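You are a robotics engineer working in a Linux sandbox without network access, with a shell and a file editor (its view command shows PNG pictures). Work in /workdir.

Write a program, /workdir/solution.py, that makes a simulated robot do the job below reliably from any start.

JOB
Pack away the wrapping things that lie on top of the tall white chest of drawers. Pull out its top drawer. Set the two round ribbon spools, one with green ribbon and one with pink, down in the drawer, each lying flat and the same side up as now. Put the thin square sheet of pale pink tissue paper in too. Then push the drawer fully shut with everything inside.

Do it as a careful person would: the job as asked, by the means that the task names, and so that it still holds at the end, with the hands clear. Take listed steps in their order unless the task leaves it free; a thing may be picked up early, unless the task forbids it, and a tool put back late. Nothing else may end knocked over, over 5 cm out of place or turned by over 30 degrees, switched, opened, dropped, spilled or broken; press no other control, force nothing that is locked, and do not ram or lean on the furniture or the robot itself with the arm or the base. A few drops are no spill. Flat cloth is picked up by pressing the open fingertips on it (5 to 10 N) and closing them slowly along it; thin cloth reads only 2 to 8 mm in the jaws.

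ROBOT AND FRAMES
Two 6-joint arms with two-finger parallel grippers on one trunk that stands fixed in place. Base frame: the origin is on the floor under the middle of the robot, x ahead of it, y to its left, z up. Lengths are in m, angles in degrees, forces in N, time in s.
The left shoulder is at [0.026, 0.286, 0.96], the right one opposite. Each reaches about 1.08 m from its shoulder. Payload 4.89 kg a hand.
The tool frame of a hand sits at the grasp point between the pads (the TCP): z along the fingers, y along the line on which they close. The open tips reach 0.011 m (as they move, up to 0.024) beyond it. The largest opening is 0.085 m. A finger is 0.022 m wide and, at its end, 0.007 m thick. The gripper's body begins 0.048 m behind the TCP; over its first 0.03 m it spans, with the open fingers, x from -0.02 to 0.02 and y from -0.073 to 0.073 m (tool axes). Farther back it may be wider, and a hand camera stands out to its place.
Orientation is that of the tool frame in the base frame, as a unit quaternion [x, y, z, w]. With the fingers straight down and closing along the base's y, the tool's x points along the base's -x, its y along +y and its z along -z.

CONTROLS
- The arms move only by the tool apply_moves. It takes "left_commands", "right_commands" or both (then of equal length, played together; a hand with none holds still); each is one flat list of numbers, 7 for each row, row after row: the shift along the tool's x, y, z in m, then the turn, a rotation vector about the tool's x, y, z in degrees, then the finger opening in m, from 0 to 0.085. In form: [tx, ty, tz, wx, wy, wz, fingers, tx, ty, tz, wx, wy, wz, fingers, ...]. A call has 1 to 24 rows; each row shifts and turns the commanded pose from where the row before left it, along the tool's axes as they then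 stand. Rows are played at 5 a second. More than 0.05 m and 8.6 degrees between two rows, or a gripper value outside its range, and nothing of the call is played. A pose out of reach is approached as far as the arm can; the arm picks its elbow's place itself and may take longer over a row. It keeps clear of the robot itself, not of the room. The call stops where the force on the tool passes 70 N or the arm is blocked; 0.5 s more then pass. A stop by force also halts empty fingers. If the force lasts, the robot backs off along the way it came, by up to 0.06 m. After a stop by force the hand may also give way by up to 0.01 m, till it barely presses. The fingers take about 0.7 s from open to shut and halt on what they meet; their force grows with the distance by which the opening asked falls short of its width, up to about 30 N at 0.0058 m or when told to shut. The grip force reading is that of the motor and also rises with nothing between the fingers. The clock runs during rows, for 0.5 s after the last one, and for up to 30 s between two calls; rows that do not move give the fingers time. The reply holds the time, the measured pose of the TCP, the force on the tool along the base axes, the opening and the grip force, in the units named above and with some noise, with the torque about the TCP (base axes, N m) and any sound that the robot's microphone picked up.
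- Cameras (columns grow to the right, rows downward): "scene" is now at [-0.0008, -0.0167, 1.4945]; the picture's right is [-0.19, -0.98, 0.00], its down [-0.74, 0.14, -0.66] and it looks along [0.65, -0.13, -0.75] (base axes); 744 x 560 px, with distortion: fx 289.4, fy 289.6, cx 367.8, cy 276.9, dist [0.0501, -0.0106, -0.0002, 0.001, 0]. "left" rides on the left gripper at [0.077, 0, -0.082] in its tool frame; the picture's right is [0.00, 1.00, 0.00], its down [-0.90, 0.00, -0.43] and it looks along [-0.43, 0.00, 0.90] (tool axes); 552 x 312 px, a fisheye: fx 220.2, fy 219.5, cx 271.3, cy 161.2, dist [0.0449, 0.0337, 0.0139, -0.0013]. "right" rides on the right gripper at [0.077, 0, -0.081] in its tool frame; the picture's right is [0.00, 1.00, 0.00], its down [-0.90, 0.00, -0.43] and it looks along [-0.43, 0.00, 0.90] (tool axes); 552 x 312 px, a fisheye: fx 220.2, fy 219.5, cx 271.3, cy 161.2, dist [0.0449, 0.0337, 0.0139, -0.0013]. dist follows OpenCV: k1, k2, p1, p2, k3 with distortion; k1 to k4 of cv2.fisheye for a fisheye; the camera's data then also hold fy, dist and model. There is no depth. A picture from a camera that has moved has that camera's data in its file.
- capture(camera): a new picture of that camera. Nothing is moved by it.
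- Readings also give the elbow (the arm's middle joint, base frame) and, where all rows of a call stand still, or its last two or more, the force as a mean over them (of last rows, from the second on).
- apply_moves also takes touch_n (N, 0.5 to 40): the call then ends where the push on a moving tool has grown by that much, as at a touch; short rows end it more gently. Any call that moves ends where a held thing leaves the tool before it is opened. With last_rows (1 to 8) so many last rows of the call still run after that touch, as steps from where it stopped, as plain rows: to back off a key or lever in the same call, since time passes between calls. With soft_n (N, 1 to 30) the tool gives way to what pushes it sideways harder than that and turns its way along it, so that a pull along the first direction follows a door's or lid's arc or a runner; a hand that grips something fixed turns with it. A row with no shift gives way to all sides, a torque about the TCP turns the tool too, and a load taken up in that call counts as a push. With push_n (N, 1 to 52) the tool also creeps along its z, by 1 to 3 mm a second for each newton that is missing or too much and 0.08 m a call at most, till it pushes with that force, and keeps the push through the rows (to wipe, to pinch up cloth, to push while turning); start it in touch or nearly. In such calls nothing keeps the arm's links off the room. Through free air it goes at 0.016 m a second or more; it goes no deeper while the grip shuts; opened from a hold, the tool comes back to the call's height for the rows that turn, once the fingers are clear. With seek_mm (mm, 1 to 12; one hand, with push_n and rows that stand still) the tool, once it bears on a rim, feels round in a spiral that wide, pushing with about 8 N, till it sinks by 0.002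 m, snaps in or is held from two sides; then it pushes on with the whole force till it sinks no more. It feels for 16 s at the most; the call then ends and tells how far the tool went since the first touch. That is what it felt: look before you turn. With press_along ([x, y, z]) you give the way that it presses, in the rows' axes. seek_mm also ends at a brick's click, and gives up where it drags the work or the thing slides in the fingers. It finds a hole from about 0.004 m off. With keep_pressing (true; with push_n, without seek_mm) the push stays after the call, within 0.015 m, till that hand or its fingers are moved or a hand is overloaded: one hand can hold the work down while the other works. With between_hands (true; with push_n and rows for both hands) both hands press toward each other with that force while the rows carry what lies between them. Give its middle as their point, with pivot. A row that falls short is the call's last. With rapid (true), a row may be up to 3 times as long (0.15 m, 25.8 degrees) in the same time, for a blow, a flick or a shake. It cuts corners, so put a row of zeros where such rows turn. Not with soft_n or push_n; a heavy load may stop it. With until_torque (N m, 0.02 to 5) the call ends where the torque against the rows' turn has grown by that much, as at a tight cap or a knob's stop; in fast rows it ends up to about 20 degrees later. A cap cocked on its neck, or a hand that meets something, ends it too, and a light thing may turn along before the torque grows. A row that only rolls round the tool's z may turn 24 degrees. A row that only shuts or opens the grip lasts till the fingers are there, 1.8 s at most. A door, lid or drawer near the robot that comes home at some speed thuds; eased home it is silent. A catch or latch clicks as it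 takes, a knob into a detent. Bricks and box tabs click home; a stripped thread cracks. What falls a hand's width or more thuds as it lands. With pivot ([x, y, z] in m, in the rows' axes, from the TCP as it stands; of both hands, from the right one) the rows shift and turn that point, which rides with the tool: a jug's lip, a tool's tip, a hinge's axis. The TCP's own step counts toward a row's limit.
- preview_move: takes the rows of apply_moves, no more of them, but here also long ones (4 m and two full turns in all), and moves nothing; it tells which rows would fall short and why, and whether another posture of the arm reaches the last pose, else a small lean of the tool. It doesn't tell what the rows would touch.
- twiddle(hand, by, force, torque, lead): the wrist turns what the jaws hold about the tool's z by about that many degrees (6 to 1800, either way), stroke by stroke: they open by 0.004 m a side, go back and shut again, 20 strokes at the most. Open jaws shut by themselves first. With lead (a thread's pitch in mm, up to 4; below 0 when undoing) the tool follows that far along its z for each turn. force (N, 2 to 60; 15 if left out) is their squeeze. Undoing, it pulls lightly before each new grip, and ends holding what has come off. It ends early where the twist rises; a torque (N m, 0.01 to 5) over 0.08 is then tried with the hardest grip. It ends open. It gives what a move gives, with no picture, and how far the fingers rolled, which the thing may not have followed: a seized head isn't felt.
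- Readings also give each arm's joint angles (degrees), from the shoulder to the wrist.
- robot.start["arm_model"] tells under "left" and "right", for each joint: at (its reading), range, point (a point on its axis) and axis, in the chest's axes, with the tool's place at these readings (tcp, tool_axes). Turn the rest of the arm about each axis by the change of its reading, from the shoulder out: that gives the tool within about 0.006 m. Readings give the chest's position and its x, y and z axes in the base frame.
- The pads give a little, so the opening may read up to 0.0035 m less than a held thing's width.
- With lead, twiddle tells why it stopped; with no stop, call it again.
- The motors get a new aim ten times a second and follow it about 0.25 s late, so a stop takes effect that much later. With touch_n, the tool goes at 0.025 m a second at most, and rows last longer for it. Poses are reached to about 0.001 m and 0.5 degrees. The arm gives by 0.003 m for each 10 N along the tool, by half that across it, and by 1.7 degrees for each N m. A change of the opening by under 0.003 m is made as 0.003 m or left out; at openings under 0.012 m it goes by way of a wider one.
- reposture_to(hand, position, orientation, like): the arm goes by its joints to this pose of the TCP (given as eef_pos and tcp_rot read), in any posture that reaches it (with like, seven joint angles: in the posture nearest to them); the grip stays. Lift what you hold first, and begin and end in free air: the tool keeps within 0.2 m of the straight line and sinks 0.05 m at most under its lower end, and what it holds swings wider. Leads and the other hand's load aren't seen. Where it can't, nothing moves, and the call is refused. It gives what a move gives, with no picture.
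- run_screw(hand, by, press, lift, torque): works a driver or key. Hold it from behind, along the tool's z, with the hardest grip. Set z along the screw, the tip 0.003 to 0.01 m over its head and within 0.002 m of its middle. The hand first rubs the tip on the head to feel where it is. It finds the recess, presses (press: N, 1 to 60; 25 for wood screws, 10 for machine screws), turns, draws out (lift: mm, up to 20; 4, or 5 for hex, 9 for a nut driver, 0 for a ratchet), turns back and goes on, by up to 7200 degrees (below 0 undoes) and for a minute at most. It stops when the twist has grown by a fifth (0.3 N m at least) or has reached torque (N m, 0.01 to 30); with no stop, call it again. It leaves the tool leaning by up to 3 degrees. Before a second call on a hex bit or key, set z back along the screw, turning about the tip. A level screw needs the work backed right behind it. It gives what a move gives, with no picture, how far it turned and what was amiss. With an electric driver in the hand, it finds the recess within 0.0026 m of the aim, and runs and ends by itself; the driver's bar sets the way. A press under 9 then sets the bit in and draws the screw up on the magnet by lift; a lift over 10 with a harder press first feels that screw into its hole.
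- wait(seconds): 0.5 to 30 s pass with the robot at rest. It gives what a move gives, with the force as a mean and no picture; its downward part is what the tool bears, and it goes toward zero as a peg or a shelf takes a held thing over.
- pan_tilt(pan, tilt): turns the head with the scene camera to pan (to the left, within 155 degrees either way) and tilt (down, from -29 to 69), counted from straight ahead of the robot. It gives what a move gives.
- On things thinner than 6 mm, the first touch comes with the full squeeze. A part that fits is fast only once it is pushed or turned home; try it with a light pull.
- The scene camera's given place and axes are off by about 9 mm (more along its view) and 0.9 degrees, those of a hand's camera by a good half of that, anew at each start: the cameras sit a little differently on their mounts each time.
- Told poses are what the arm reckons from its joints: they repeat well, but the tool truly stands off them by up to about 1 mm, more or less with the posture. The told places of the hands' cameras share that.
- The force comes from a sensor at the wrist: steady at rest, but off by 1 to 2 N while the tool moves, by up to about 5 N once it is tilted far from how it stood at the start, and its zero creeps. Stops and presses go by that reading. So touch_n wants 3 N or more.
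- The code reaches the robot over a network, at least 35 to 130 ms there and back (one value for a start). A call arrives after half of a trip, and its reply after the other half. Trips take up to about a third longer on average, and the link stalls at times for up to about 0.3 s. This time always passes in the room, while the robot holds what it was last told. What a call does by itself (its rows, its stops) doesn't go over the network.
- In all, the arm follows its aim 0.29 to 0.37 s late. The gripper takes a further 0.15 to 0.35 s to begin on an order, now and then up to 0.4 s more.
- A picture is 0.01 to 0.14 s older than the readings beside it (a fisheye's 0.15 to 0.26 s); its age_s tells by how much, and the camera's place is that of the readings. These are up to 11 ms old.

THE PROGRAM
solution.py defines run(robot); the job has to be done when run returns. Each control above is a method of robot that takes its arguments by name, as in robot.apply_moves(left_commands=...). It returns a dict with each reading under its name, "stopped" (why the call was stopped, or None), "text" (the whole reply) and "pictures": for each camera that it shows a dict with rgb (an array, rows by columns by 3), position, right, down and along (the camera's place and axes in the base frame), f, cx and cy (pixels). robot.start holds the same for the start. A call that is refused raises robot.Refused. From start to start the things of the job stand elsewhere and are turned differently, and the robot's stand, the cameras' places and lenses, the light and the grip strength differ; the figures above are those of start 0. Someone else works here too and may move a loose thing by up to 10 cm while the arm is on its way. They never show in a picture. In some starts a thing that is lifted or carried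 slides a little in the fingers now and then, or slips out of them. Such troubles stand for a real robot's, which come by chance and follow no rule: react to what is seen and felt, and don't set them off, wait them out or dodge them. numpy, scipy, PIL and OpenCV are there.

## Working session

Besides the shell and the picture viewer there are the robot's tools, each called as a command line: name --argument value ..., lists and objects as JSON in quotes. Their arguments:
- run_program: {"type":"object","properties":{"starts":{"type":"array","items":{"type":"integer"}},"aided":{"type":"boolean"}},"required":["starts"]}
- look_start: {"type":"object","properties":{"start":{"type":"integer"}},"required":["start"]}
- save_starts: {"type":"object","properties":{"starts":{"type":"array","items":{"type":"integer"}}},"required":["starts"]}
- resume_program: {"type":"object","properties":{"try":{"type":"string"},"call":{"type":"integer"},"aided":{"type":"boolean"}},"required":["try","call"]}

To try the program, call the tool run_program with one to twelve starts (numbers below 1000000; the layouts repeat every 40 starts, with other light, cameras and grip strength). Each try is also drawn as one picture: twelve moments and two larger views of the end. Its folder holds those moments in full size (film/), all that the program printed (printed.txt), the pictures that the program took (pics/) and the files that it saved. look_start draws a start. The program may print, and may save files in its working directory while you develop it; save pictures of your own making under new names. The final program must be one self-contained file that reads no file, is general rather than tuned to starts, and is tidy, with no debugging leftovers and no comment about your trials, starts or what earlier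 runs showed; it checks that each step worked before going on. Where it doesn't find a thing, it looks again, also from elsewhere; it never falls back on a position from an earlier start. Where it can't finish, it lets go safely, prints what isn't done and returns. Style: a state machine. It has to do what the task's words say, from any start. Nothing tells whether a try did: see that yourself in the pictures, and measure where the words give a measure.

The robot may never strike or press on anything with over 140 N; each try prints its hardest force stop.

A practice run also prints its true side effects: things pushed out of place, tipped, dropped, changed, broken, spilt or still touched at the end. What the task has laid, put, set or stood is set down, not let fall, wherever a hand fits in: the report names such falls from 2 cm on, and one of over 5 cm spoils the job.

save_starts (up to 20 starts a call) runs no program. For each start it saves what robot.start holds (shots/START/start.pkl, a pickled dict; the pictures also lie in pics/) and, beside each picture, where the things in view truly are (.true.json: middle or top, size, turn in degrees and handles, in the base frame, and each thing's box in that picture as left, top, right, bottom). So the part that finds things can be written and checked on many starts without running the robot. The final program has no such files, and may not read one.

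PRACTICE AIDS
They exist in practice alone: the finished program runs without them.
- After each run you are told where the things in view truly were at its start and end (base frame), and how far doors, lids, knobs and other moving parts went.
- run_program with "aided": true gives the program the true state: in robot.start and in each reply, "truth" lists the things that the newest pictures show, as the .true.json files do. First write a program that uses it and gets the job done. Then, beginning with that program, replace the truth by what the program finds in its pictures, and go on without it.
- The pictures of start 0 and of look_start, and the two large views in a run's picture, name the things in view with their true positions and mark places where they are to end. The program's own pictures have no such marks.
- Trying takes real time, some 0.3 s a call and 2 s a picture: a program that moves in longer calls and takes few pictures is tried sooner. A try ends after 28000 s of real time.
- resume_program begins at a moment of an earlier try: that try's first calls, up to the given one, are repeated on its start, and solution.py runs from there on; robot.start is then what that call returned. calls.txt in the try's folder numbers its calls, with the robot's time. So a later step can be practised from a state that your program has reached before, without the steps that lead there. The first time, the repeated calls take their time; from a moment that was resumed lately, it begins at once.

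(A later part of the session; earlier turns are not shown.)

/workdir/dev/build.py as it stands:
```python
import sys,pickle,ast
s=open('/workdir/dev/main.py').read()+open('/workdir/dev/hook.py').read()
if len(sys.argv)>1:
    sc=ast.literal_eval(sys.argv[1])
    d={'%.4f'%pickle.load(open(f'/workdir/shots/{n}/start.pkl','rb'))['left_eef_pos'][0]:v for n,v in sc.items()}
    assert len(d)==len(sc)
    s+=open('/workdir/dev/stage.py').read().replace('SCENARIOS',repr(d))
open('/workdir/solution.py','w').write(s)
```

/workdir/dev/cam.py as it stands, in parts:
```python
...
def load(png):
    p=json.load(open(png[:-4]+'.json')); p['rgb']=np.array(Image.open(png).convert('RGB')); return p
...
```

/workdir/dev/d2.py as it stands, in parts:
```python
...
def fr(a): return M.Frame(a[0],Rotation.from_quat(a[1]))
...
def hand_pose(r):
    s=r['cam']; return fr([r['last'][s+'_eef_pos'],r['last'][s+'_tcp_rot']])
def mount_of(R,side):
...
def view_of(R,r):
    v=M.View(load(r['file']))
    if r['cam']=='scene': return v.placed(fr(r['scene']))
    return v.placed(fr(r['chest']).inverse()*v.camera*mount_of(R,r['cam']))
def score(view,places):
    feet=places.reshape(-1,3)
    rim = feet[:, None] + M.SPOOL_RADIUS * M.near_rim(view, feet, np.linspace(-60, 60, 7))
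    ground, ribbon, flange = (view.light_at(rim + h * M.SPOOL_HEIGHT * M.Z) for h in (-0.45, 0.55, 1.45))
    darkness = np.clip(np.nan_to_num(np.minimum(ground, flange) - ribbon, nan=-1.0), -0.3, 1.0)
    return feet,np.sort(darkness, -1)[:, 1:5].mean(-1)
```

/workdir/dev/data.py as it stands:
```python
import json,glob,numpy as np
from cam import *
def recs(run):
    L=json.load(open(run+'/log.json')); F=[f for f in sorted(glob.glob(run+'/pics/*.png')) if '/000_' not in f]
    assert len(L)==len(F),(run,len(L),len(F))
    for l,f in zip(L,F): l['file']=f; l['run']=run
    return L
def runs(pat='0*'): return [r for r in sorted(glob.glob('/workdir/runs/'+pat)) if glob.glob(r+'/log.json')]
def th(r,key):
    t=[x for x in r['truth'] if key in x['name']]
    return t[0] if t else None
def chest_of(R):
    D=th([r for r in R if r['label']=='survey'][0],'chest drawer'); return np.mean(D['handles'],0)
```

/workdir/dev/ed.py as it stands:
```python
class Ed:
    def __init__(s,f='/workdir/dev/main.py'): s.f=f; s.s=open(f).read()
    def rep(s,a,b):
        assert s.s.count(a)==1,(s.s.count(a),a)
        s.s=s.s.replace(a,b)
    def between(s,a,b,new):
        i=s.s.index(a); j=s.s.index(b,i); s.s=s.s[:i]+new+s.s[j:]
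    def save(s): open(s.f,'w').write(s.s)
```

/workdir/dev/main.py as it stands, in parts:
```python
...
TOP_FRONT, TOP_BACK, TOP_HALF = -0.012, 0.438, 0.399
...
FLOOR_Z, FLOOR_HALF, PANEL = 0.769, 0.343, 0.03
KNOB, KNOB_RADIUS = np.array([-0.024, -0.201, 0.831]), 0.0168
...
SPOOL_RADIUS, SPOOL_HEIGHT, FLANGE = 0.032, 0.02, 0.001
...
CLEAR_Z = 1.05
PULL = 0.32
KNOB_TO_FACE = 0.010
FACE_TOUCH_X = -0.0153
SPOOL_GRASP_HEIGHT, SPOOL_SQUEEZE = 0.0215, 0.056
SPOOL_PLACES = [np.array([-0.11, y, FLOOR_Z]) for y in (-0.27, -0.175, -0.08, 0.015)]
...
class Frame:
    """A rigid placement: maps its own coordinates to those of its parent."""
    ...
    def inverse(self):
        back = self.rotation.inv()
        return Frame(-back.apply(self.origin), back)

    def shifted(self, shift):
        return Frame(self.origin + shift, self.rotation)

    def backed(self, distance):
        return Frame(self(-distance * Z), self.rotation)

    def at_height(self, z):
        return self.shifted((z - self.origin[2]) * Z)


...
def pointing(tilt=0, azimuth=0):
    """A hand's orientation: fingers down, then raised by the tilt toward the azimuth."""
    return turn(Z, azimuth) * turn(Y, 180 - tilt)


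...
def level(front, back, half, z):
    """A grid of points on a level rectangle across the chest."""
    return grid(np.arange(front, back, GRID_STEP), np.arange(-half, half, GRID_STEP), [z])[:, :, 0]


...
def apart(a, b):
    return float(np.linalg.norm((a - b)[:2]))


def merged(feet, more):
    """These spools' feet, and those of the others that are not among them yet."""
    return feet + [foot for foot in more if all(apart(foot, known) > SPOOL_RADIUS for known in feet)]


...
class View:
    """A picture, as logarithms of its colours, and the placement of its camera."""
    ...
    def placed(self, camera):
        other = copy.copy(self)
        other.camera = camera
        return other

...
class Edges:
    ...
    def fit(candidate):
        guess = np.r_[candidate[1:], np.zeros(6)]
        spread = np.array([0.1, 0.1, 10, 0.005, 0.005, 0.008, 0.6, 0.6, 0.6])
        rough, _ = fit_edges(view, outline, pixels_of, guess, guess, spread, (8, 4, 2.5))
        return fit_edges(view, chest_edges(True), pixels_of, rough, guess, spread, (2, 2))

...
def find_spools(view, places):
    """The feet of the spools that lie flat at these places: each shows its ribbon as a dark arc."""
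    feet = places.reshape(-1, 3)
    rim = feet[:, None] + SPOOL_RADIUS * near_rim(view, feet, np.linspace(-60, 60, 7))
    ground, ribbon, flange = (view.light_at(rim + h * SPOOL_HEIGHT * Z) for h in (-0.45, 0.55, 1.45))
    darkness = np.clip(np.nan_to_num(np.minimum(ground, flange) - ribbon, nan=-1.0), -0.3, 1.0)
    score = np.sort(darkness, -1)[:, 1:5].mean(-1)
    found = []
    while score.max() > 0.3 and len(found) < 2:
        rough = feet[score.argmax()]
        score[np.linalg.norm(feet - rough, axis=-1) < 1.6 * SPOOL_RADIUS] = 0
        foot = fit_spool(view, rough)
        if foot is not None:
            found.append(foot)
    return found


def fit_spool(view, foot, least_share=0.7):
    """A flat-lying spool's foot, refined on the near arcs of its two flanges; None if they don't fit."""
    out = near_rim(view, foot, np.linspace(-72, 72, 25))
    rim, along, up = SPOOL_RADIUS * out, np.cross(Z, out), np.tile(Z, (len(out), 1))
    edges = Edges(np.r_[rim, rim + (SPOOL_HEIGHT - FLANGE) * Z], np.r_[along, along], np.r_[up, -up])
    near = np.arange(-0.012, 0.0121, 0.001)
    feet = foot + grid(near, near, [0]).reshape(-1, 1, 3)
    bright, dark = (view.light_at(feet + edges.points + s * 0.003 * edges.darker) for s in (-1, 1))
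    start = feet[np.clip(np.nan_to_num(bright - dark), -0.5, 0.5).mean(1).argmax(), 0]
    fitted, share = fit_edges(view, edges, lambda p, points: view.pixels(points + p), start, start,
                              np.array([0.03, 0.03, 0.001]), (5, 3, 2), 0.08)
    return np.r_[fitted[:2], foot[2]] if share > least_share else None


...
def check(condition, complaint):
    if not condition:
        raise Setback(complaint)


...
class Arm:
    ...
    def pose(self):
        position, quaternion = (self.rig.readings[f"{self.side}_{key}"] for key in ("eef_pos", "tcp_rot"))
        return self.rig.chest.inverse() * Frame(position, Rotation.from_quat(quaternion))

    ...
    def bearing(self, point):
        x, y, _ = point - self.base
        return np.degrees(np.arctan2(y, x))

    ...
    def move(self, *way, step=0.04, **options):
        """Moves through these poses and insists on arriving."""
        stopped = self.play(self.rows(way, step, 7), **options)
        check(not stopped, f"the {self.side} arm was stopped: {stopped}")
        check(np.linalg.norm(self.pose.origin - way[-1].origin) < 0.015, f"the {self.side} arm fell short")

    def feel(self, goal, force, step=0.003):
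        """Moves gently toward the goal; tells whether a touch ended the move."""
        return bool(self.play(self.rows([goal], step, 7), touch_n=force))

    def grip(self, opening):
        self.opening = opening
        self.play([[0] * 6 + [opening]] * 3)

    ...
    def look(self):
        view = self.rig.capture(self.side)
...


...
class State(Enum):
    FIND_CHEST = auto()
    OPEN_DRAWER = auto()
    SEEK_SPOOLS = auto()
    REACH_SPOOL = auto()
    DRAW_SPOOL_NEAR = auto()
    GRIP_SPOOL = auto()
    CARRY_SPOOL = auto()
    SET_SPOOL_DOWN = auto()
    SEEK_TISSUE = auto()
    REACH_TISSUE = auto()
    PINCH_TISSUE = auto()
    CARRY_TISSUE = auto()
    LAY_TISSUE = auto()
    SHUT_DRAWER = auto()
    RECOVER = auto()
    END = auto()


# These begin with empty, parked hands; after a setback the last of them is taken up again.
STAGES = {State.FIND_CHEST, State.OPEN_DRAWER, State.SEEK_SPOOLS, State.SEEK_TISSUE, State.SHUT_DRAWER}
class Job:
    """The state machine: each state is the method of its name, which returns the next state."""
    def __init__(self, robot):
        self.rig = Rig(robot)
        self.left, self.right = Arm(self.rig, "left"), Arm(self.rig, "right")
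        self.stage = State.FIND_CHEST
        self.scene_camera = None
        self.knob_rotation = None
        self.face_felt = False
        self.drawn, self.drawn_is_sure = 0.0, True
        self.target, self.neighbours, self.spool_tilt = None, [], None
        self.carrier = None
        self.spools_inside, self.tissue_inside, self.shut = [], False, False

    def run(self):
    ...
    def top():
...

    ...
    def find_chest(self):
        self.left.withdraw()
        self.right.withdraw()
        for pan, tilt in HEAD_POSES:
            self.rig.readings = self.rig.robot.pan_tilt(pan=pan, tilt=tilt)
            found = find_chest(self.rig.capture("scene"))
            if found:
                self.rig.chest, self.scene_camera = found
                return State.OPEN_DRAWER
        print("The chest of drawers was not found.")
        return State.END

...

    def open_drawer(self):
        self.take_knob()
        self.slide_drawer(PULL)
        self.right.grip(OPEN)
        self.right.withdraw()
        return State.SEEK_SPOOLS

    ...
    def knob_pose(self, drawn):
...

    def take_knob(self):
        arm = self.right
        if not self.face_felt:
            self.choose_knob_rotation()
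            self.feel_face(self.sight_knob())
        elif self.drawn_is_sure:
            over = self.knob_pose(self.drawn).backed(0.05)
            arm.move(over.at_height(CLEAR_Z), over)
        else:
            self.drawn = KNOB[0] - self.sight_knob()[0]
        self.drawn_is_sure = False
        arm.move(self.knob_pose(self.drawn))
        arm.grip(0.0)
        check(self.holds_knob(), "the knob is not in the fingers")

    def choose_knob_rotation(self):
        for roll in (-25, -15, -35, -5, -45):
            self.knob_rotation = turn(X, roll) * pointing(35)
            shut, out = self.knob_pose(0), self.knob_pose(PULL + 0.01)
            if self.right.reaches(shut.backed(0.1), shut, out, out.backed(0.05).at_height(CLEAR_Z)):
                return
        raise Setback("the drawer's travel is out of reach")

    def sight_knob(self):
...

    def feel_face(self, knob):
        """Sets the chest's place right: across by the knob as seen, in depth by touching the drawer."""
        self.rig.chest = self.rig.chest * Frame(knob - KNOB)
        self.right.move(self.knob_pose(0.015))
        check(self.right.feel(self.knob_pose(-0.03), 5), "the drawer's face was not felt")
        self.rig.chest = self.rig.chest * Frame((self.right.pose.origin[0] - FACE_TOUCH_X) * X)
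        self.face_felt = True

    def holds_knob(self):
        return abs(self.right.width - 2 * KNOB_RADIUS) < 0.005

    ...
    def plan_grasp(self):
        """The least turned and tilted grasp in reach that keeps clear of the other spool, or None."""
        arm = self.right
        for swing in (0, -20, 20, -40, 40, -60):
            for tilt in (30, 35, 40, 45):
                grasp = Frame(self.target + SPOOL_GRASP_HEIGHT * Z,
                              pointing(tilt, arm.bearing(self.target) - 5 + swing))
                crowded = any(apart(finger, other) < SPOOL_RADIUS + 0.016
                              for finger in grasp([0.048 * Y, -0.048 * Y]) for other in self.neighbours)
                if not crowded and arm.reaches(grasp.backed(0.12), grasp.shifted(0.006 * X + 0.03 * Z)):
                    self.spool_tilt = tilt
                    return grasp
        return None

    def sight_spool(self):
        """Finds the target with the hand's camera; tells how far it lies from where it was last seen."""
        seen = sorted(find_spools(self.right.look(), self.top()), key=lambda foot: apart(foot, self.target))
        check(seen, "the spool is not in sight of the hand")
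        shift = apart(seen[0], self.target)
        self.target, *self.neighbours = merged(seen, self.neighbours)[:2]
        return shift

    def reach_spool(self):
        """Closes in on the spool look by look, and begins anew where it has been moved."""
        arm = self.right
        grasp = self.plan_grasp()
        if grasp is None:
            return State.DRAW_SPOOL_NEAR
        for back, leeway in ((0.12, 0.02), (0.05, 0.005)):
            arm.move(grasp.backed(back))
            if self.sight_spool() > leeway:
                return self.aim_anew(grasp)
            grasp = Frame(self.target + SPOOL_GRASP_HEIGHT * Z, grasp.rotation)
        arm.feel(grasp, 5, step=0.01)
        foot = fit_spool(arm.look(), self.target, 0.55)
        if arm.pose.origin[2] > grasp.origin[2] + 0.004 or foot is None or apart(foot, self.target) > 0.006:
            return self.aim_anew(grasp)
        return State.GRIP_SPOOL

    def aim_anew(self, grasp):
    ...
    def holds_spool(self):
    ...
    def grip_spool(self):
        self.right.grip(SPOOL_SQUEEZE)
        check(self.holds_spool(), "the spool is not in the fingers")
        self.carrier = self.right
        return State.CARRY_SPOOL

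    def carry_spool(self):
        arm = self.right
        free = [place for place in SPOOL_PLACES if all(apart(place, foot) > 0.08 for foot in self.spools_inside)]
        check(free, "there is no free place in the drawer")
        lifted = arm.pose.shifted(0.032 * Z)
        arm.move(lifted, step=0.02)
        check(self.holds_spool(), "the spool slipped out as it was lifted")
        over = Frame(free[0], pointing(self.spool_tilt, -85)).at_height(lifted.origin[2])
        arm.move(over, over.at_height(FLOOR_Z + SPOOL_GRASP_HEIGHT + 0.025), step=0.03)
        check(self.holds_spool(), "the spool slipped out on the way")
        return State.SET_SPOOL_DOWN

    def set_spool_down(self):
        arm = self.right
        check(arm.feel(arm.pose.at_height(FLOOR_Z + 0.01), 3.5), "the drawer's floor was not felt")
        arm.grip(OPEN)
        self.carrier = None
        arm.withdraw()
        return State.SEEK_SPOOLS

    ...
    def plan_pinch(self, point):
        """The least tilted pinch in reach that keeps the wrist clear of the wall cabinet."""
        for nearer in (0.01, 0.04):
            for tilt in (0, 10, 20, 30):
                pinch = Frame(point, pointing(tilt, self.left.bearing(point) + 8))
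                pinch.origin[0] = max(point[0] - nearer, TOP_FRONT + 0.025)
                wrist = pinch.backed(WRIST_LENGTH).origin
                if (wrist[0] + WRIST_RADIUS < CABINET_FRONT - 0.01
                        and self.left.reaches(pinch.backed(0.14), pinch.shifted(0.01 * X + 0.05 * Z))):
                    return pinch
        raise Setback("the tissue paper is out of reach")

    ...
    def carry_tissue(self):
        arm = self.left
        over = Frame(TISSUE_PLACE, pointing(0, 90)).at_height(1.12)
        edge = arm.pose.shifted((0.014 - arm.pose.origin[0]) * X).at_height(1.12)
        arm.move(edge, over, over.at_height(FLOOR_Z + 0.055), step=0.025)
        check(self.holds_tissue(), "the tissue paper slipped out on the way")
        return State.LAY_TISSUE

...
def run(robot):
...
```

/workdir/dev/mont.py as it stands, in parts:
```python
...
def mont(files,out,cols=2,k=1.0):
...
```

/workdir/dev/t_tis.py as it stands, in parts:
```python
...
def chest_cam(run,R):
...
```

run_program --starts '[40,42,49,43,44,47,55,56]' --aided true

```text
start 40: the program ran to its end; ended at 182 s after 94 calls; force stops 0; side effects: none; picture: runs/011_start40/film.png
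truly, at the start (base frame, m): top craft chest drawer middle [0.853, -0.02, 0.81], slid to 0.0 (shut 0.0, open 0.343); spool of green ribbon middle [0.872, -0.163, 0.96], turned 19.0 degrees; spool of pink ribbon middle [0.981, -0.291, 0.96], turned 140.0 degrees; pink tissue paper middle [0.85, 0.12, 0.95], its own corners [[0.715, 0.233, 0.95], [0.736, -0.016, 0.95], [0.985, 0.006, 0.95], [0.964, 0.255, 0.95]], 100% lying open
truly, at the end (base frame, m): top craft chest drawer middle [0.853, -0.02, 0.81], slid to 0.0 (shut 0.0, open 0.343); spool of green ribbon middle [0.914, -0.293, 0.779], turned -78.0 degrees; pink tissue paper middle [0.877, 0.111, 0.786], its own corners [[0.851, 0.012, 0.776], [0.955, 0.084, 0.77], [0.952, 0.223, 0.77], [0.814, 0.149, 0.772]], 34% lying open
truly, parts that move: top craft chest drawer slides from 0 (shut) to 343 (open) mm: 0 at the start, 0 to 317.2 on the way, 0 at the end; second craft chest drawer slides from 0 (shut) to 343 (open) mm: 0 at the start, 0 to 0 on the way, 0 at the end
plan dist 0.785 30
plan dist 0.934 30
CARRY_TISSUE: staged slip
Done.

start 42: the program ran to its end; ended at 177 s after 114 calls; force stops 0; side effects: none; picture: runs/011_start42/film.png
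truly, at the start (base frame, m): top craft chest drawer middle [0.903, 0.08, 0.81], slid to 0.0 (shut 0.0, open 0.343); spool of green ribbon middle [1.009, -0.151, 0.96], turned 120.0 degrees; spool of pink ribbon middle [0.888, 0.002, 0.96], turned 16.0 degrees; pink tissue paper middle [0.9, 0.22, 0.95], its own corners [[0.765, 0.333, 0.95], [0.786, 0.084, 0.95], [1.035, 0.106, 0.95], [1.014, 0.355, 0.95]], 100% lying open
truly, at the end (base frame, m): top craft chest drawer middle [0.903, 0.08, 0.81], slid to 0.0 (shut 0.0, open 0.343); pink tissue paper middle [1.036, 0.235, 0.784], its own corners [[1.141, 0.235, 0.77], [1.083, 0.229, 0.783], [0.993, 0.337, 0.8], [1.0, 0.322, 0.779]], 34% lying open
truly, parts that move: top craft chest drawer slides from 0 (shut) to 343 (open) mm: 0 at the start, 0 to 317.6 on the way, 0 at the end; second craft chest drawer slides from 0 (shut) to 343 (open) mm: 0 at the start, 0 to 0 on the way, 0 at the end
plan dist 0.933 30
REACH_SPOOL: staged far
plan dist 1.061 None
plan dist 0.990 30
CARRY_TISSUE: staged slip
Done.

start 49: the program ran to its end; ended at 237 s after 144 calls; force stops 0; side effects: none; picture: runs/011_start49/film.png
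truly, at the start (base frame, m): top craft chest drawer middle [0.903, 0.03, 0.81], slid to 0.0 (shut 0.0, open 0.343); spool of green ribbon middle [1.007, -0.239, 0.96], turned -52.0 degrees; spool of pink ribbon middle [0.914, -0.017, 0.96], turned 0.0 degrees; pink tissue paper middle [0.9, 0.17, 0.95], its own corners [[0.765, 0.284, 0.95], [0.786, 0.035, 0.95], [1.035, 0.056, 0.95], [1.014, 0.305, 0.95]], 100% lying open
truly, at the end (base frame, m): top craft chest drawer middle [0.903, 0.03, 0.81], slid to 0.0 (shut 0.0, open 0.343); spool of pink ribbon middle [0.966, -0.246, 0.779], turned -105.0 degrees; pink tissue paper middle [0.966, 0.164, 0.78], its own corners [[1.07, 0.286, 0.784], [1.085, 0.089, 0.77], [0.88, 0.027, 0.777], [0.859, 0.251, 0.777]], 75% lying open
truly, parts that move: top craft chest drawer slides from 0 (shut) to 343 (open) mm: 0 at the start, 0 to 316.6 on the way, 0 at the end; second craft chest drawer slides from 0 (shut) to 343 (open) mm: 0 at the start, 0 to 0 on the way, 0 at the end
plan dist 0.946 30
REACH_SPOOL: staged far
plan dist 1.031 40
REACH_SPOOL: the spool is not in sight of the hand
plan dist 1.031 40
REACH_SPOOL: the spool is not in sight of the hand
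plan dist 1.031 40
REACH_SPOOL: the spool is not in sight of the hand
plan dist 1.031 40
REACH_SPOOL: the spool is not in sight of the hand
plan dist 1.031 40
REACH_SPOOL: the spool is not in sight of the hand
plan dist 1.031 40
REACH_SPOOL: the spool is not in sight of the hand
plan dist 1.032 40
CARRY_TISSUE: staged slip
Done.

start 43: the program ran to its end; ended at 190 s after 109 calls; force stops 0; side effects: spool green tipped; spool green was dropped, not set down; picture: runs/011_start43/film.png
truly, at the start (base frame, m): top craft chest drawer middle [0.803, 0.03, 0.81], slid to 0.0 (shut 0.0, open 0.343); spool of green ribbon middle [0.765, -0.281, 0.96], turned -90.0 degrees; spool of pink ribbon middle [0.88, -0.057, 0.96], turned 26.0 degrees; pink tissue paper middle [0.8, 0.17, 0.95], its own corners [[0.665, 0.284, 0.95], [0.686, 0.035, 0.95], [0.935, 0.056, 0.95], [0.914, 0.305, 0.95]], 100% lying open
truly, at the end (base frame, m): top craft chest drawer middle [0.803, 0.03, 0.81], slid to 0.0 (shut 0.0, open 0.343); spool of green ribbon middle [0.95, -0.257, 0.779], turned -38.0 degrees; spool of pink ribbon middle [0.864, -0.241, 0.779], turned -76.0 degrees; pink tissue paper middle [0.879, 0.12, 0.782], its own corners [[0.865, 0.217, 0.776], [0.924, 0.088, 0.795], [0.756, 0.071, 0.77], [0.831, 0.196, 0.77]], 38% lying open
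truly, parts that move: top craft chest drawer slides from 0 (shut) to 343 (open) mm: 0 at the start, 0 to 317.6 on the way, 0 at the end; second craft chest drawer slides from 0 (shut) to 343 (open) mm: 0 at the start, 0 to 0 on the way, 0 at the end
plan dist 0.721 30
CARRY_SPOOL ['heard: thud']
CARRY_SPOOL: staged slip
plan dist 0.900 30
CARRY_TISSUE: staged slip
Not done: 1 of the spools not seen lying flat in the drawer

start 44: the program ran to its end; ended at 138 s after 80 calls; force stops 0; side effects: spool pink was dropped, not set down; picture: runs/011_start44/film.png
truly, at the start (base frame, m): top craft chest drawer middle [0.853, 0.03, 0.81], slid to 0.0 (shut 0.0, open 0.343); spool of green ribbon middle [0.903, -0.134, 0.96], turned 126.0 degrees; spool of pink ribbon middle [0.934, -0.307, 0.96], turned 26.0 degrees; pink tissue paper middle [0.85, 0.17, 0.95], its own corners [[0.715, 0.283, 0.95], [0.736, 0.034, 0.95], [0.985, 0.056, 0.95], [0.964, 0.305, 0.95]], 100% lying open
truly, at the end (base frame, m): top craft chest drawer middle [0.853, 0.03, 0.81], slid to 0.0 (shut 0.0, open 0.343); spool of pink ribbon middle [0.912, -0.244, 0.779], turned -35.0 degrees; pink tissue paper middle [0.982, 0.179, 0.791], its own corners [[0.897, 0.24, 0.77], [1.013, 0.055, 0.784], [1.084, 0.195, 0.862], [0.994, 0.247, 0.77]], 44% lying open
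truly, parts that move: top craft chest drawer slides from 0 (shut) to 343 (open) mm: 0 at the start, 0 to 317.7 on the way, 0 at the end; second craft chest drawer slides from 0 (shut) to 343 (open) mm: 0 at the start, 0 to 0 on the way, 0 at the end
plan dist 0.887 30
plan dist 0.842 30
CARRY_SPOOL ['heard: thud']
CARRY_SPOOL: staged slip
plan dist 0.894 30
CARRY_TISSUE: staged slip
Done.

start 47: the program ran to its end; ended at 207 s after 116 calls; force stops 0; side effects: spool green tipped; spool green was dropped, not set down; picture: runs/011_start47/film.png
truly, at the start (base frame, m): top craft chest drawer middle [0.853, 0.08, 0.81], slid to 0.0 (shut 0.0, open 0.343); spool of green ribbon middle [0.786, 0.019, 0.96], turned -10.0 degrees; spool of pink ribbon middle [0.93, -0.1, 0.96], turned 165.0 degrees; pink tissue paper middle [0.85, 0.22, 0.95], its own corners [[0.715, 0.333, 0.95], [0.736, 0.084, 0.95], [0.985, 0.106, 0.95], [0.964, 0.355, 0.95]], 100% lying open
truly, at the end (base frame, m): top craft chest drawer middle [0.853, 0.08, 0.81], slid to 0.0 (shut 0.0, open 0.343); spool of green ribbon middle [0.994, -0.113, 0.779], turned -84.0 degrees; spool of pink ribbon middle [0.915, -0.192, 0.779], turned 68.0 degrees; pink tissue paper middle [0.928, 0.211, 0.798], its own corners [[0.875, 0.197, 0.772], [1.017, 0.145, 0.772], [1.001, 0.279, 0.779], [0.957, 0.283, 0.773]], 36% lying open
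truly, parts that move: top craft chest drawer slides from 0 (shut) to 343 (open) mm: 0 at the start, 0 to 317.4 on the way, 0 at the end; second craft chest drawer slides from 0 (shut) to 343 (open) mm: 0 at the start, 0 to 0 on the way, 0 at the end
plan dist 0.851 30
CARRY_SPOOL ['heard: thud']
CARRY_SPOOL: staged slip
plan dist 0.930 30
plan dist 0.963 30
CARRY_TISSUE: staged slip
Not done: 1 of the spools not seen lying flat in the drawer

start 55: the program ran to its end; ended at 140 s after 74 calls; force stops 0; side effects: spool green was dropped, not set down; picture: runs/011_start55/film.png
truly, at the start (base frame, m): top craft chest drawer middle [0.853, 0.03, 0.81], slid to 0.0 (shut 0.0, open 0.343); spool of green ribbon middle [0.862, -0.199, 0.96], turned 71.0 degrees; spool of pink ribbon middle [0.897, -0.333, 0.96], turned -40.0 degrees; pink tissue paper middle [0.85, 0.17, 0.95], its own corners [[0.715, 0.283, 0.95], [0.736, 0.034, 0.95], [0.985, 0.056, 0.95], [0.964, 0.305, 0.95]], 100% lying open
truly, at the end (base frame, m): top craft chest drawer middle [0.853, 0.03, 0.81], slid to 0.0 (shut 0.0, open 0.343); pink tissue paper middle [0.884, 0.16, 0.777], its own corners [[0.765, 0.057, 0.77], [0.997, 0.095, 0.774], [0.924, 0.298, 0.77], [0.864, 0.271, 0.77]], 58% lying open
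truly, parts that move: top craft chest drawer slides from 0 (shut) to 343 (open) mm: 0 at the start, 0 to 316.8 on the way, 0 at the end; second craft chest drawer slides from 0 (shut) to 343 (open) mm: 0 at the start, 0 to 0 on the way, 0 at the end
plan dist 0.836 30
CARRY_SPOOL ['heard: thud']
CARRY_SPOOL: staged slip
plan dist 0.847 30
CARRY_TISSUE: staged slip
Done.

start 56: the program ran to its end; ended at 390 s after 269 calls; force stops 0; side effects: none; picture: runs/011_start56/film.png
truly, at the start (base frame, m): top craft chest drawer middle [0.903, -0.02, 0.81], slid to 0.0 (shut 0.0, open 0.343); spool of green ribbon middle [0.974, -0.176, 0.96], turned -170.0 degrees; spool of pink ribbon middle [0.848, -0.268, 0.96], turned -156.0 degrees; pink tissue paper middle [0.9, 0.12, 0.95], its own corners [[0.765, 0.233, 0.95], [0.786, -0.016, 0.95], [1.035, 0.006, 0.95], [1.014, 0.255, 0.95]], 100% lying open
truly, at the end (base frame, m): top craft chest drawer middle [0.584, -0.02, 0.81], slid to 0.3186 (shut 0.0, open 0.343); spool of green ribbon middle [0.648, -0.291, 0.779], turned 98.0 degrees; top craft chest drawer inside top [0.645, -0.02, 0.769], turned -90.0 degrees; spool of pink ribbon middle [0.75, -0.28, 0.96], turned 160.0 degrees; pink tissue paper middle [0.9, 0.12, 0.95], its own corners [[0.765, 0.233, 0.95], [0.786, -0.016, 0.95], [1.035, 0.006, 0.95], [1.014, 0.255, 0.95]], 100% lying open
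truly, parts that move: top craft chest drawer slides from 0 (shut) to 343 (open) mm: 0 at the start, 0 to 318.6 on the way, 318.6 at the end; second craft chest drawer slides from 0 (shut) to 343 (open) mm: 0 at the start, 0 to 0 on the way, 0 at the end
plan dist 0.806 30
CARRY_SPOOL: staged slip
plan dist 0.701 30
plan dist 0.943 30
plan dist 0.852 30
plan dist 0.703 30
REACH_SPOOL: the spool is not in sight of the hand
plan dist 0.703 30
REACH_SPOOL: the spool is not in sight of the hand
plan dist 0.702 30
REACH_SPOOL: the spool is not in sight of the hand
plan dist 0.703 30
REACH_SPOOL: the spool is not in sight of the hand
plan dist 0.702 30
REACH_SPOOL: the spool is not in sight of the hand
plan dist 0.702 30
REACH_SPOOL: the spool is not in sight of the hand
plan dist 0.702 30
REACH_SPOOL: the spool is not in sight of the hand
plan dist 0.702 30
REACH_SPOOL: the spool is not in sight of the hand
Not done: 1 of the spools not seen lying flat in the drawer; the tissue paper not seen in the drawer; the drawer not pushed shut
```

```bash
cd /workdir/dev; cat > t6.py <<'E'
from d2 import *
F=[]
for n in (43,47):
    R=recs(f'/workdir/runs/011_start{n}')
    S=[r for r in R if r['label']=='SEEK_SPOOLS']
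    print([(r['cam'],[(t['name'][9:14],t['tilt']) for t in r['truth'] if 'spool' in t['name']]) for r in S[:4]])
    F+=[np.ascontiguousarray(cv2.resize(load(S[1]['file'])['rgb'][180:336,280:556],None,fx=2,fy=2)) if 0 else S[2]['file']]
    import cv2
    F+=[cv2.resize(load(S[1]['file'])['rgb'][200:356,280:556],None,fx=2,fy=2,interpolation=cv2.INTER_CUBIC)]
for n in (49,56):
    R=recs(f'/workdir/runs/011_start{n}'); k=0
    for r in R:
        if r['label']=='REACH_SPOOL':
            z=hand_pose(r).origin[2]
            if z<.99: continue
            v=view_of(R,r); f=M.find_spools(v,M.Job.top())
            if not f:
                feet,s=score(v,M.Job.top()); i=np.argsort(-s)[0]; T=np.array(r['target']); near=np.linalg.norm(feet-T,axis=1)<.012
                print(r['file'][-36:],z,T,feet[i]-T,s[i],s[near].max(),M.fit_spool(v,T),M.fit_spool(v,T,.3))
                if k<2: F.append(r['file']); k+=1
mont(F,'../view/a.png',2,1.3)
E
python3 t6.py
```

```text
[('scene', [('green', 0), ('pink ', 0)]), ('scene', [('green', 180), ('pink ', 0)]), ('right', [('green', 180), ('pink ', 0)]), ('left', [('green', 180), ('pink ', 0)])]
[('scene', [('green', 0), ('pink ', 0)]), ('scene', [('green', 180), ('pink ', 0)]), ('right', [('green', 180), ('pink ', 0)]), ('left', [('green', 180), ('pink ', 0)])]
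/runs/011_start49/pics/059_right.png 1.0091 [ 0.3148 -0.2827  0.95  ] [ 0.0072 -0.0383  0.    ] 0.5045388 0.2622937 [ 0.3144 -0.2822  0.95  ] [ 0.3144 -0.2822  0.95  ]
/runs/011_start49/pics/071_right.png 1.0103 [ 0.3158 -0.2827  0.95  ] [ 0.0022 -0.0383  0.    ] 0.47307992 0.30331874 [ 0.3139 -0.2819  0.95  ] [ 0.3139 -0.2819  0.95  ]
/runs/011_start49/pics/083_right.png 1.0109 [ 0.315  -0.2828  0.95  ] [ 0.003  -0.0382  0.    ] 0.4632529 0.3501506 [ 0.3141 -0.2822  0.95  ] [ 0.3141 -0.2822  0.95  ]
/runs/011_start49/pics/094_right.png 1.0099 [ 0.3158 -0.2821  0.95  ] [ 0.0062 -0.0429  0.    ] 0.49158 0.31173933 [ 0.314  -0.2829  0.95  ] [ 0.314  -0.2829  0.95  ]
/runs/011_start49/pics/104_right.png 1.0114 [ 0.3151 -0.2829  0.95  ] [ 0.0069 -0.0421  0.    ] 0.48975015 0.3660543 [ 0.3145 -0.2824  0.95  ] [ 0.3145 -0.2824  0.95  ]
/runs/011_start49/pics/115_right.png 1.0109 [ 0.3151 -0.2821  0.95  ] [ 0.0029 -0.0389  0.    ] 0.48292935 0.33756018 [ 0.3143 -0.2821  0.95  ] [ 0.3143 -0.2821  0.95  ]
/runs/011_start56/pics/116_right.png 1.0749 [-0.0055 -0.2736  0.95  ] [-0.0005  0.0126  0.    ] 0.22912705 0.114183664 [-0.0066 -0.2604  0.95  ] [-0.0066 -0.2604  0.95  ]
/runs/011_start56/pics/142_right.png 1.075 [-0.0064 -0.2667  0.95  ] [0.0004 0.0057 0.    ] 0.21431613 0.21431613 [-0.0069 -0.2602  0.95  ] [-0.0069 -0.2602  0.95  ]
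/runs/011_start56/pics/167_right.png 1.0759 [-0.0065 -0.2696  0.95  ] [0.0005 0.0086 0.    ] 0.25637674 0.25637674 [-0.0058 -0.2609  0.95  ] [-0.0058 -0.2609  0.95  ]
/runs/011_start56/pics/189_right.png 1.0726 [-0.0071 -0.2607  0.95  ] [ 0.0011 -0.0003  0.    ] 0.24216104 0.24216104 [-0.0058 -0.2605  0.95  ] [-0.0058 -0.2605  0.95  ]
/runs/011_start56/pics/212_right.png 1.0747 [-0.0074 -0.266   0.95  ] [0.0014 0.005  0.    ] 0.16131294 0.16131294 [-0.0093 -0.2617  0.95  ] [-0.0093 -0.2617  0.95  ]
/runs/011_start56/pics/235_right.png 1.0742 [-0.007  -0.2676  0.95  ] [0.001  0.0066 0.    ] 0.21749902 0.21749902 [-0.0072 -0.2607  0.95  ] [-0.0072 -0.2607  0.95  ]
/runs/011_start56/pics/259_right.png 1.0744 [-0.0073 -0.2683  0.95  ] [0.0013 0.0073 0.    ] 0.2264458 0.2264458 [-0.0061 -0.2605  0.95  ] [-0.0061 -0.2605  0.95  ]
/runs/011_start56/pics/283_right.png 1.0758 [-0.0078 -0.2657  0.95  ] [0.0018 0.0047 0.    ] 0.20584261 0.20584261 [-0.0079 -0.2611  0.95  ] [-0.0079 -0.2611  0.95  ]
```

View /workdir/view/a.png

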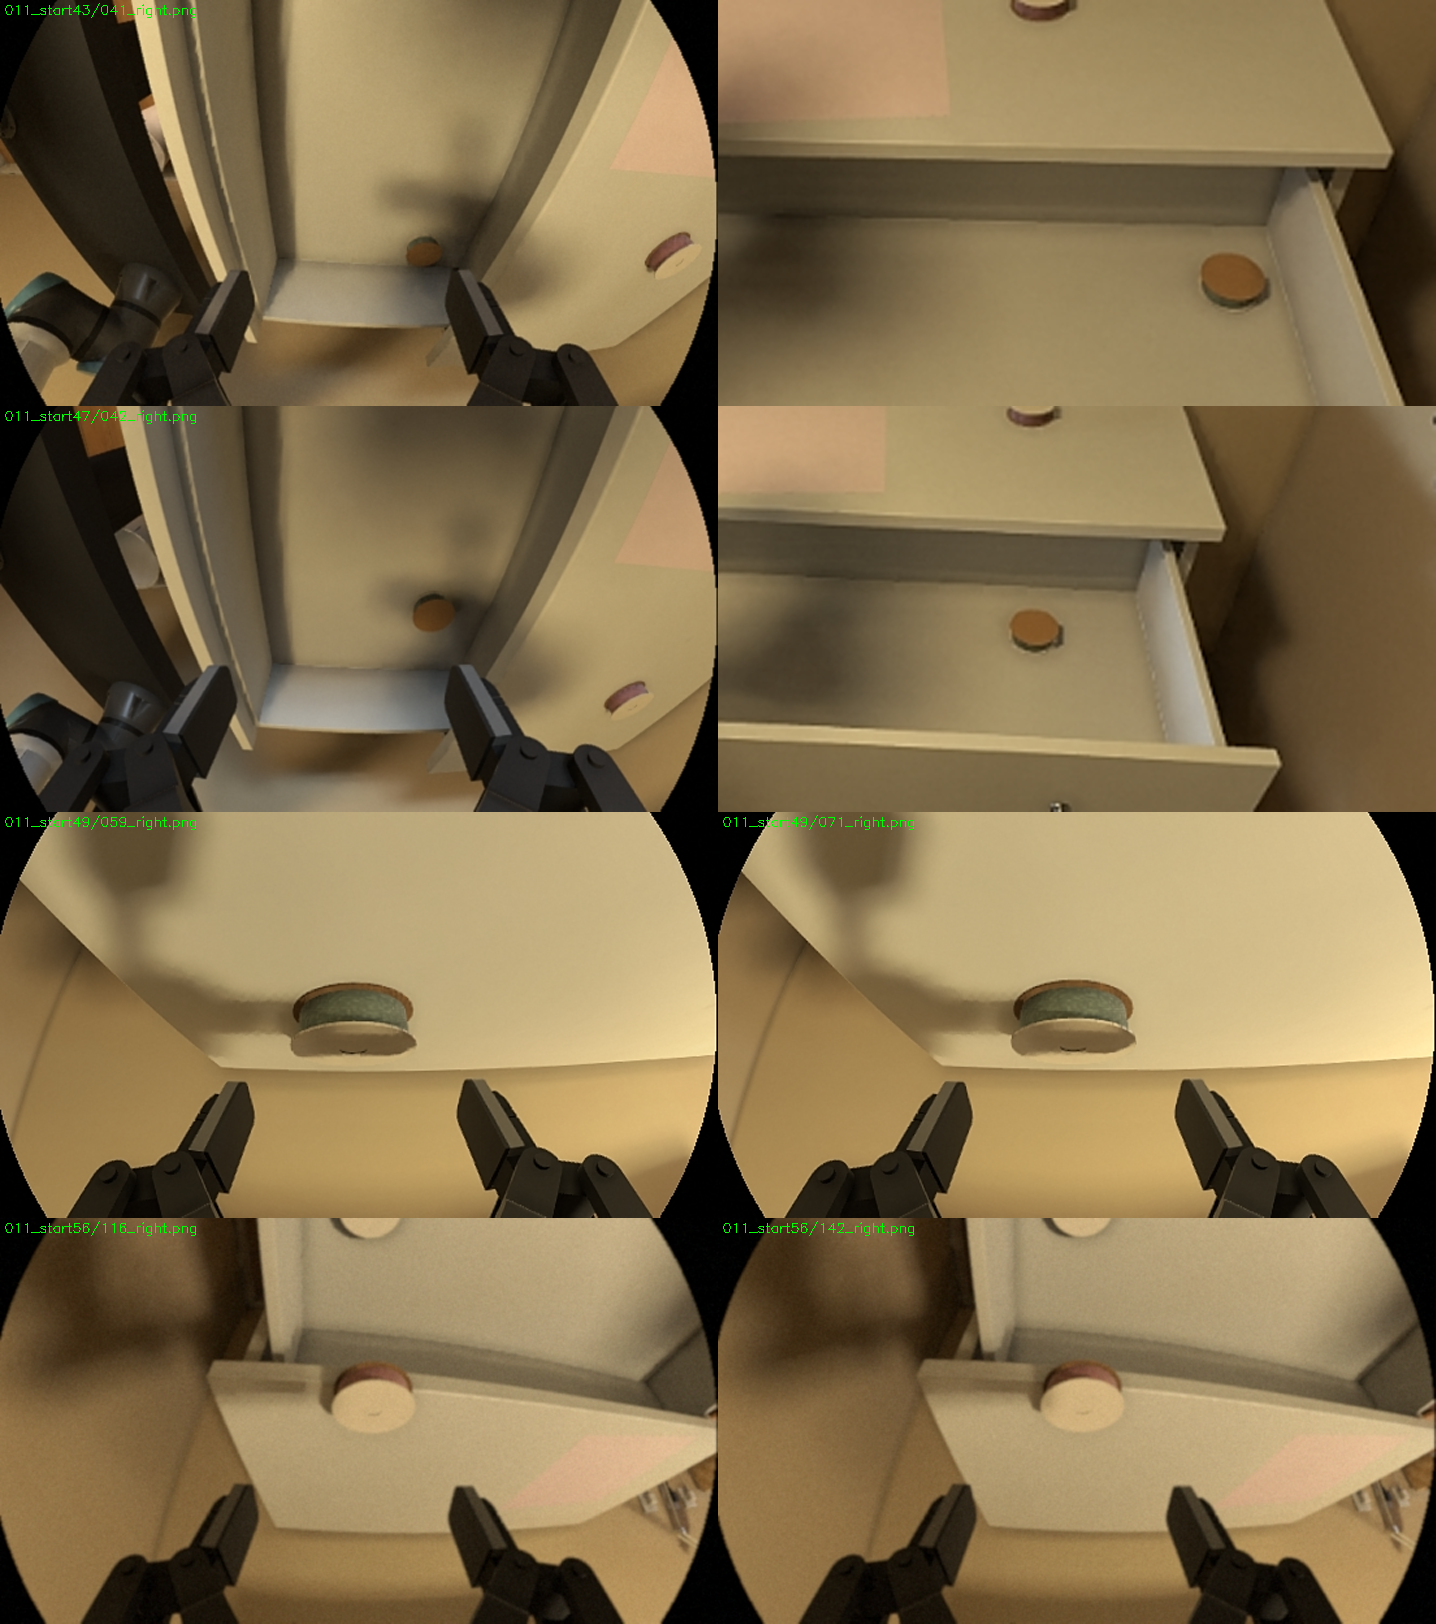

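```bash
cd /workdir/dev; python3 - <<'E'
from ed import Ed
e=Ed()
e.between('''    found = []
    while score.max()''',"def fit_spool",'''    found = []
    for _ in range(6):
        if score.max() < 0.15:
            break
        rough = feet[score.argmax()]
        score[np.linalg.norm(feet - rough, axis=-1) < 0.6 * SPOOL_RADIUS] = 0
        found = merged(found, fit_spool(view, rough))
    return found


''')
e.rep('''"""The feet of the spools that lie flat at these places: each shows its ribbon as a dark arc."""''',
'''"""The feet of the spools that lie pale side up at these places: each shows its ribbon as a dark arc."""''')
e.rep('''"""A flat-lying spool's foot, refined on the near arcs of its two flanges; None if they don't fit."""''',
'''"""A list of this one foot, refined on the near arcs of the spool's flanges; empty if they don't fit."""''')
e.rep("return np.r_[fitted[:2], foot[2]] if share > least_share else None","return [np.r_[fitted[:2], foot[2]]] if share > least_share else []")
e.rep("    OPEN_DRAWER = auto()\n","    FEEL_DRAWER = auto()\n    OPEN_DRAWER = auto()\n")
e.rep("# These begin with empty, parked hands; after a setback the last of them is taken up again.","# After a setback, the last of these is taken up again with empty, parked hands.")
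e.rep("        self.face_felt = False\n","")
e.rep("self.target, self.neighbours, self.spool_tilt = None, [], None","self.target, self.neighbours = None, []\n        self.approaches, self.spool_tilt = 0, None")
e.rep("                return State.OPEN_DRAWER\n        print(","                return State.FEEL_DRAWER\n        print(")
e.rep('''    def open_drawer(self):''','''    def feel_drawer(self):
        """Sets the chest's place right: across by the knob as seen, in depth by touching the drawer."""
        arm = self.right
        self.choose_knob_rotation()
        self.rig.chest = self.rig.chest * Frame(self.sight_knob() - KNOB)
        arm.move(self.knob_pose(0.015))
        touched = arm.feel(self.knob_pose(-0.03), 5)
        error = arm.pose.origin[0] - FACE_TOUCH_X
        check(touched and abs(error) < 0.02, "the drawer's face was not felt where it was seen")
        self.rig.chest = self.rig.chest * Frame(error * X)
        self.grip_knob()
        return State.OPEN_DRAWER

    def open_drawer(self):''')
e.between("    def take_knob(","    def choose_knob_rotation",'''    def take_knob(self):
        if self.holds_knob():
            return
        if self.drawn_is_sure:
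            over = self.knob_pose(self.drawn).backed(0.05)
            self.right.move(over.at_height(CLEAR_Z), over)
        else:
            self.drawn = KNOB[0] - self.sight_knob()[0]
        self.grip_knob()

    def grip_knob(self):
        self.drawn_is_sure = False
        self.right.move(self.knob_pose(self.drawn))
        self.right.grip(0.0)
        check(self.holds_knob(), "the knob is not in the fingers")

''')
e.between("    def feel_face(","    def holds_knob","")
e.rep('''        for swing in (0, -20, 20, -40, 40, -60):
            for tilt in (30, 35, 40, 45):''','''        first = (0, 0, -20, 20)[self.approaches % 4]
        for swing in sorted((0, -20, 20, -40, 40, -60), key=lambda swing: abs(swing - first)):
            for tilt in (30, 35, 40):''')
e.rep('''"""The least turned and tilted grasp in reach that keeps clear of the other spool, or None."""''',
'''"""A grasp in reach that keeps clear of the other spool, or None; repeated approaches vary the side."""''')
e.rep('''        seen = sorted(find_spools(self.right.look(), self.top()), key=lambda foot: apart(foot, self.target))
''','''        view = self.right.look()
        seen = merged(fit_spool(view, self.target), find_spools(view, self.top()))
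        seen.sort(key=lambda foot: apart(foot, self.target))
''')
e.rep('''            return State.DRAW_SPOOL_NEAR
''','''            return State.DRAW_SPOOL_NEAR
        self.approaches += 1
''')
e.rep('''        foot = fit_spool(arm.look(), self.target, 0.55)
        if arm.pose.origin[2] > grasp.origin[2] + 0.004 or foot is None or apart(foot, self.target) > 0.006:
            return self.aim_anew(grasp)
        return State.GRIP_SPOOL
''','''        arrived = arm.pose.origin[2] < grasp.origin[2] + 0.004
        centred = any(apart(foot, self.target) < 0.006 for foot in fit_spool(arm.look(), self.target, 0.55))
        return State.GRIP_SPOOL if arrived and centred else self.aim_anew(grasp)
''')
e.rep("        self.carrier = self.right\n","        self.carrier, self.approaches = self.right, 0\n")
e.between("    def carry_spool(","    def set_spool_down",'''    def carry_spool(self):
        """Turns the hand low over the top, then crosses its edge squarely and goes down in the drawer."""
        arm = self.right
        free = [place for place in SPOOL_PLACES if all(apart(place, foot) > 0.08 for foot in self.spools_inside)]
        check(free, "there is no free place in the drawer")
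        lifted = arm.pose.shifted(0.032 * Z)
        over = Frame(free[0], pointing(self.spool_tilt, -85)).at_height(lifted.origin[2])
        arm.move(lifted, over.at_depth(0.06), step=0.03)
        check(self.holds_spool(), "the spool slipped out over the top")
        arm.move(over, over.at_height(FLOOR_Z + SPOOL_GRASP_HEIGHT + 0.025), step=0.045)
        check(self.holds_spool(), "the spool slipped out over the drawer")
        return State.SET_SPOOL_DOWN

''')
e.rep('''    def at_height(self, z):''','''    def at_depth(self, x):
        return self.shifted((x - self.origin[0]) * X)

    def at_height(self, z):''')
e.rep("edge = arm.pose.shifted((0.014 - arm.pose.origin[0]) * X).at_height(1.12)","edge = arm.pose.at_depth(0.014).at_height(1.12)")
e.rep('''                pinch = Frame(point, pointing(tilt, self.left.bearing(point) + 8))
                pinch.origin[0] = max(point[0] - nearer, TOP_FRONT + 0.025)
''','''                pinch = Frame(point, pointing(tilt, self.left.bearing(point) + 8))
                pinch = pinch.at_depth(max(point[0] - nearer, TOP_FRONT + 0.025))
''')
e.rep("not seen lying flat in the drawer","not seen flat and face up in the drawer")
e.rep("KNOB_TO_FACE = 0.010\n","")
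e.save()
E
cat > t7.py <<'E'
from d2 import *
from t_tis import chest_cam
import sys
from multiprocessing import Pool
top=M.Job.top(); fl=M.level(M.PANEL-.32,.04,M.FLOOR_HALF-.015,M.FLOOR_Z)
def one(run):
    R=recs(run); out=[]; n=0; emax=0
    for r in R:
        if not r.get('truth') or r['label'] not in('SEEK_SPOOLS','REACH_SPOOL','SEEK_TISSUE','choose','spool0','spool1'): continue
        if 'scene' in r: ch=fr(r['chest']); v=view_of(R,r)
        else:
            ch,cam=chest_cam(run,R); ch=M.Frame(ch.origin,ch.rotation); v=M.View(load(r['file']))
            v=v.placed(M.Frame(cam.origin,cam.rotation)) if r['cam']=='scene' else v.placed(ch.inverse()*v.camera*mount_of([x for x in R if x['label']=='knob1'],'right'))
        if r['label']=='REACH_SPOOL' and hand_pose(r).origin[2]<.99: continue
        T=[(ch.inverse()(t['centre']),t['tilt']) for t in r['truth'] if 'spool' in t['name']]
        F=M.find_spools(v,top)+(M.find_spools(v,fl) if r['label'] not in('REACH_SPOOL','spool0','spool1') else []); n+=1
        for f in F:
            d=min([np.linalg.norm(f+[0,0,.01]-t) for t,_ in T],default=1)
            if d>.02: out.append(('false',r['file'][-14:],f.round(3)))
        if r['cam']=='scene':
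            for t,tilt in T:
                if min([np.linalg.norm(f+[0,0,.01]-t) for f in F],default=1)>.02: out.append(('miss',r['file'][-14:],t.round(3),tilt))
        elif r['label'] in('REACH_SPOOL','spool0','spool1') and not F: out.append(('handmiss',r['file'][-14:]))
    return run[-12:],n,out
for x in Pool(8).map(one,runs('00[67]*')+runs('011*')): print(*x)
E
python3 t7.py
```

```text
s/006_start0 10 []
s/006_start1 13 [('false', '/029_right.png', array([ 0.138, -0.203,  0.95 ])), ('false', '/040_right.png', array([0.195, 0.428, 0.95 ])), ('false', '/040_right.png', array([0.153, 0.427, 0.95 ]))]
s/006_start2 10 []
s/006_start5 10 []
/007_start10 10 []
/007_start11 10 [('false', '/097_scene.png', array([-0.116,  0.132,  0.769]))]
/007_start12 10 []
s/007_start4 12 []
s/007_start6 10 []
s/007_start7 10 []
s/007_start8 10 []
s/007_start9 10 []
/011_start40 11 []
/011_start42 11 []
/011_start43 17 []
/011_start44 12 [('false', '/026_right.png', array([ 0.207, -0.319,  0.95 ]))]
/011_start47 20 [('false', '/068_right.png', array([ 0.224, -0.152,  0.95 ]))]
/011_start49 28 []
/011_start55 9 []
/011_start56 67 [('false', '/071_right.png', array([ 0.207, -0.161,  0.95 ])), ('miss', '/119_scene.png', array([-0.007, -0.26 ,  0.96 ]), 0)]
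```

```bash
cd /workdir/dev; python3 - <<'E'
from ed import Ed
e=Ed()
e.rep("if share > least_share else []","if share > least_share and apart(fitted, foot) < 0.02 else []")
e.save()
E
python3 t7.py | grep -v "\[\]"; python3 build.py; cd ..; python3 -c "import solution"
```

```text
s/006_start1 13 [('false', '/029_right.png', array([ 0.138, -0.203,  0.95 ]))]
/007_start11 10 [('false', '/097_scene.png', array([-0.116,  0.132,  0.769]))]
/011_start44 12 [('false', '/026_right.png', array([ 0.207, -0.319,  0.95 ]))]
/011_start47 20 [('false', '/068_right.png', array([ 0.224, -0.152,  0.95 ]))]
/011_start56 67 [('false', '/071_right.png', array([ 0.207, -0.161,  0.95 ])), ('miss', '/119_scene.png', array([-0.007, -0.26 ,  0.96 ]), 0)]
```

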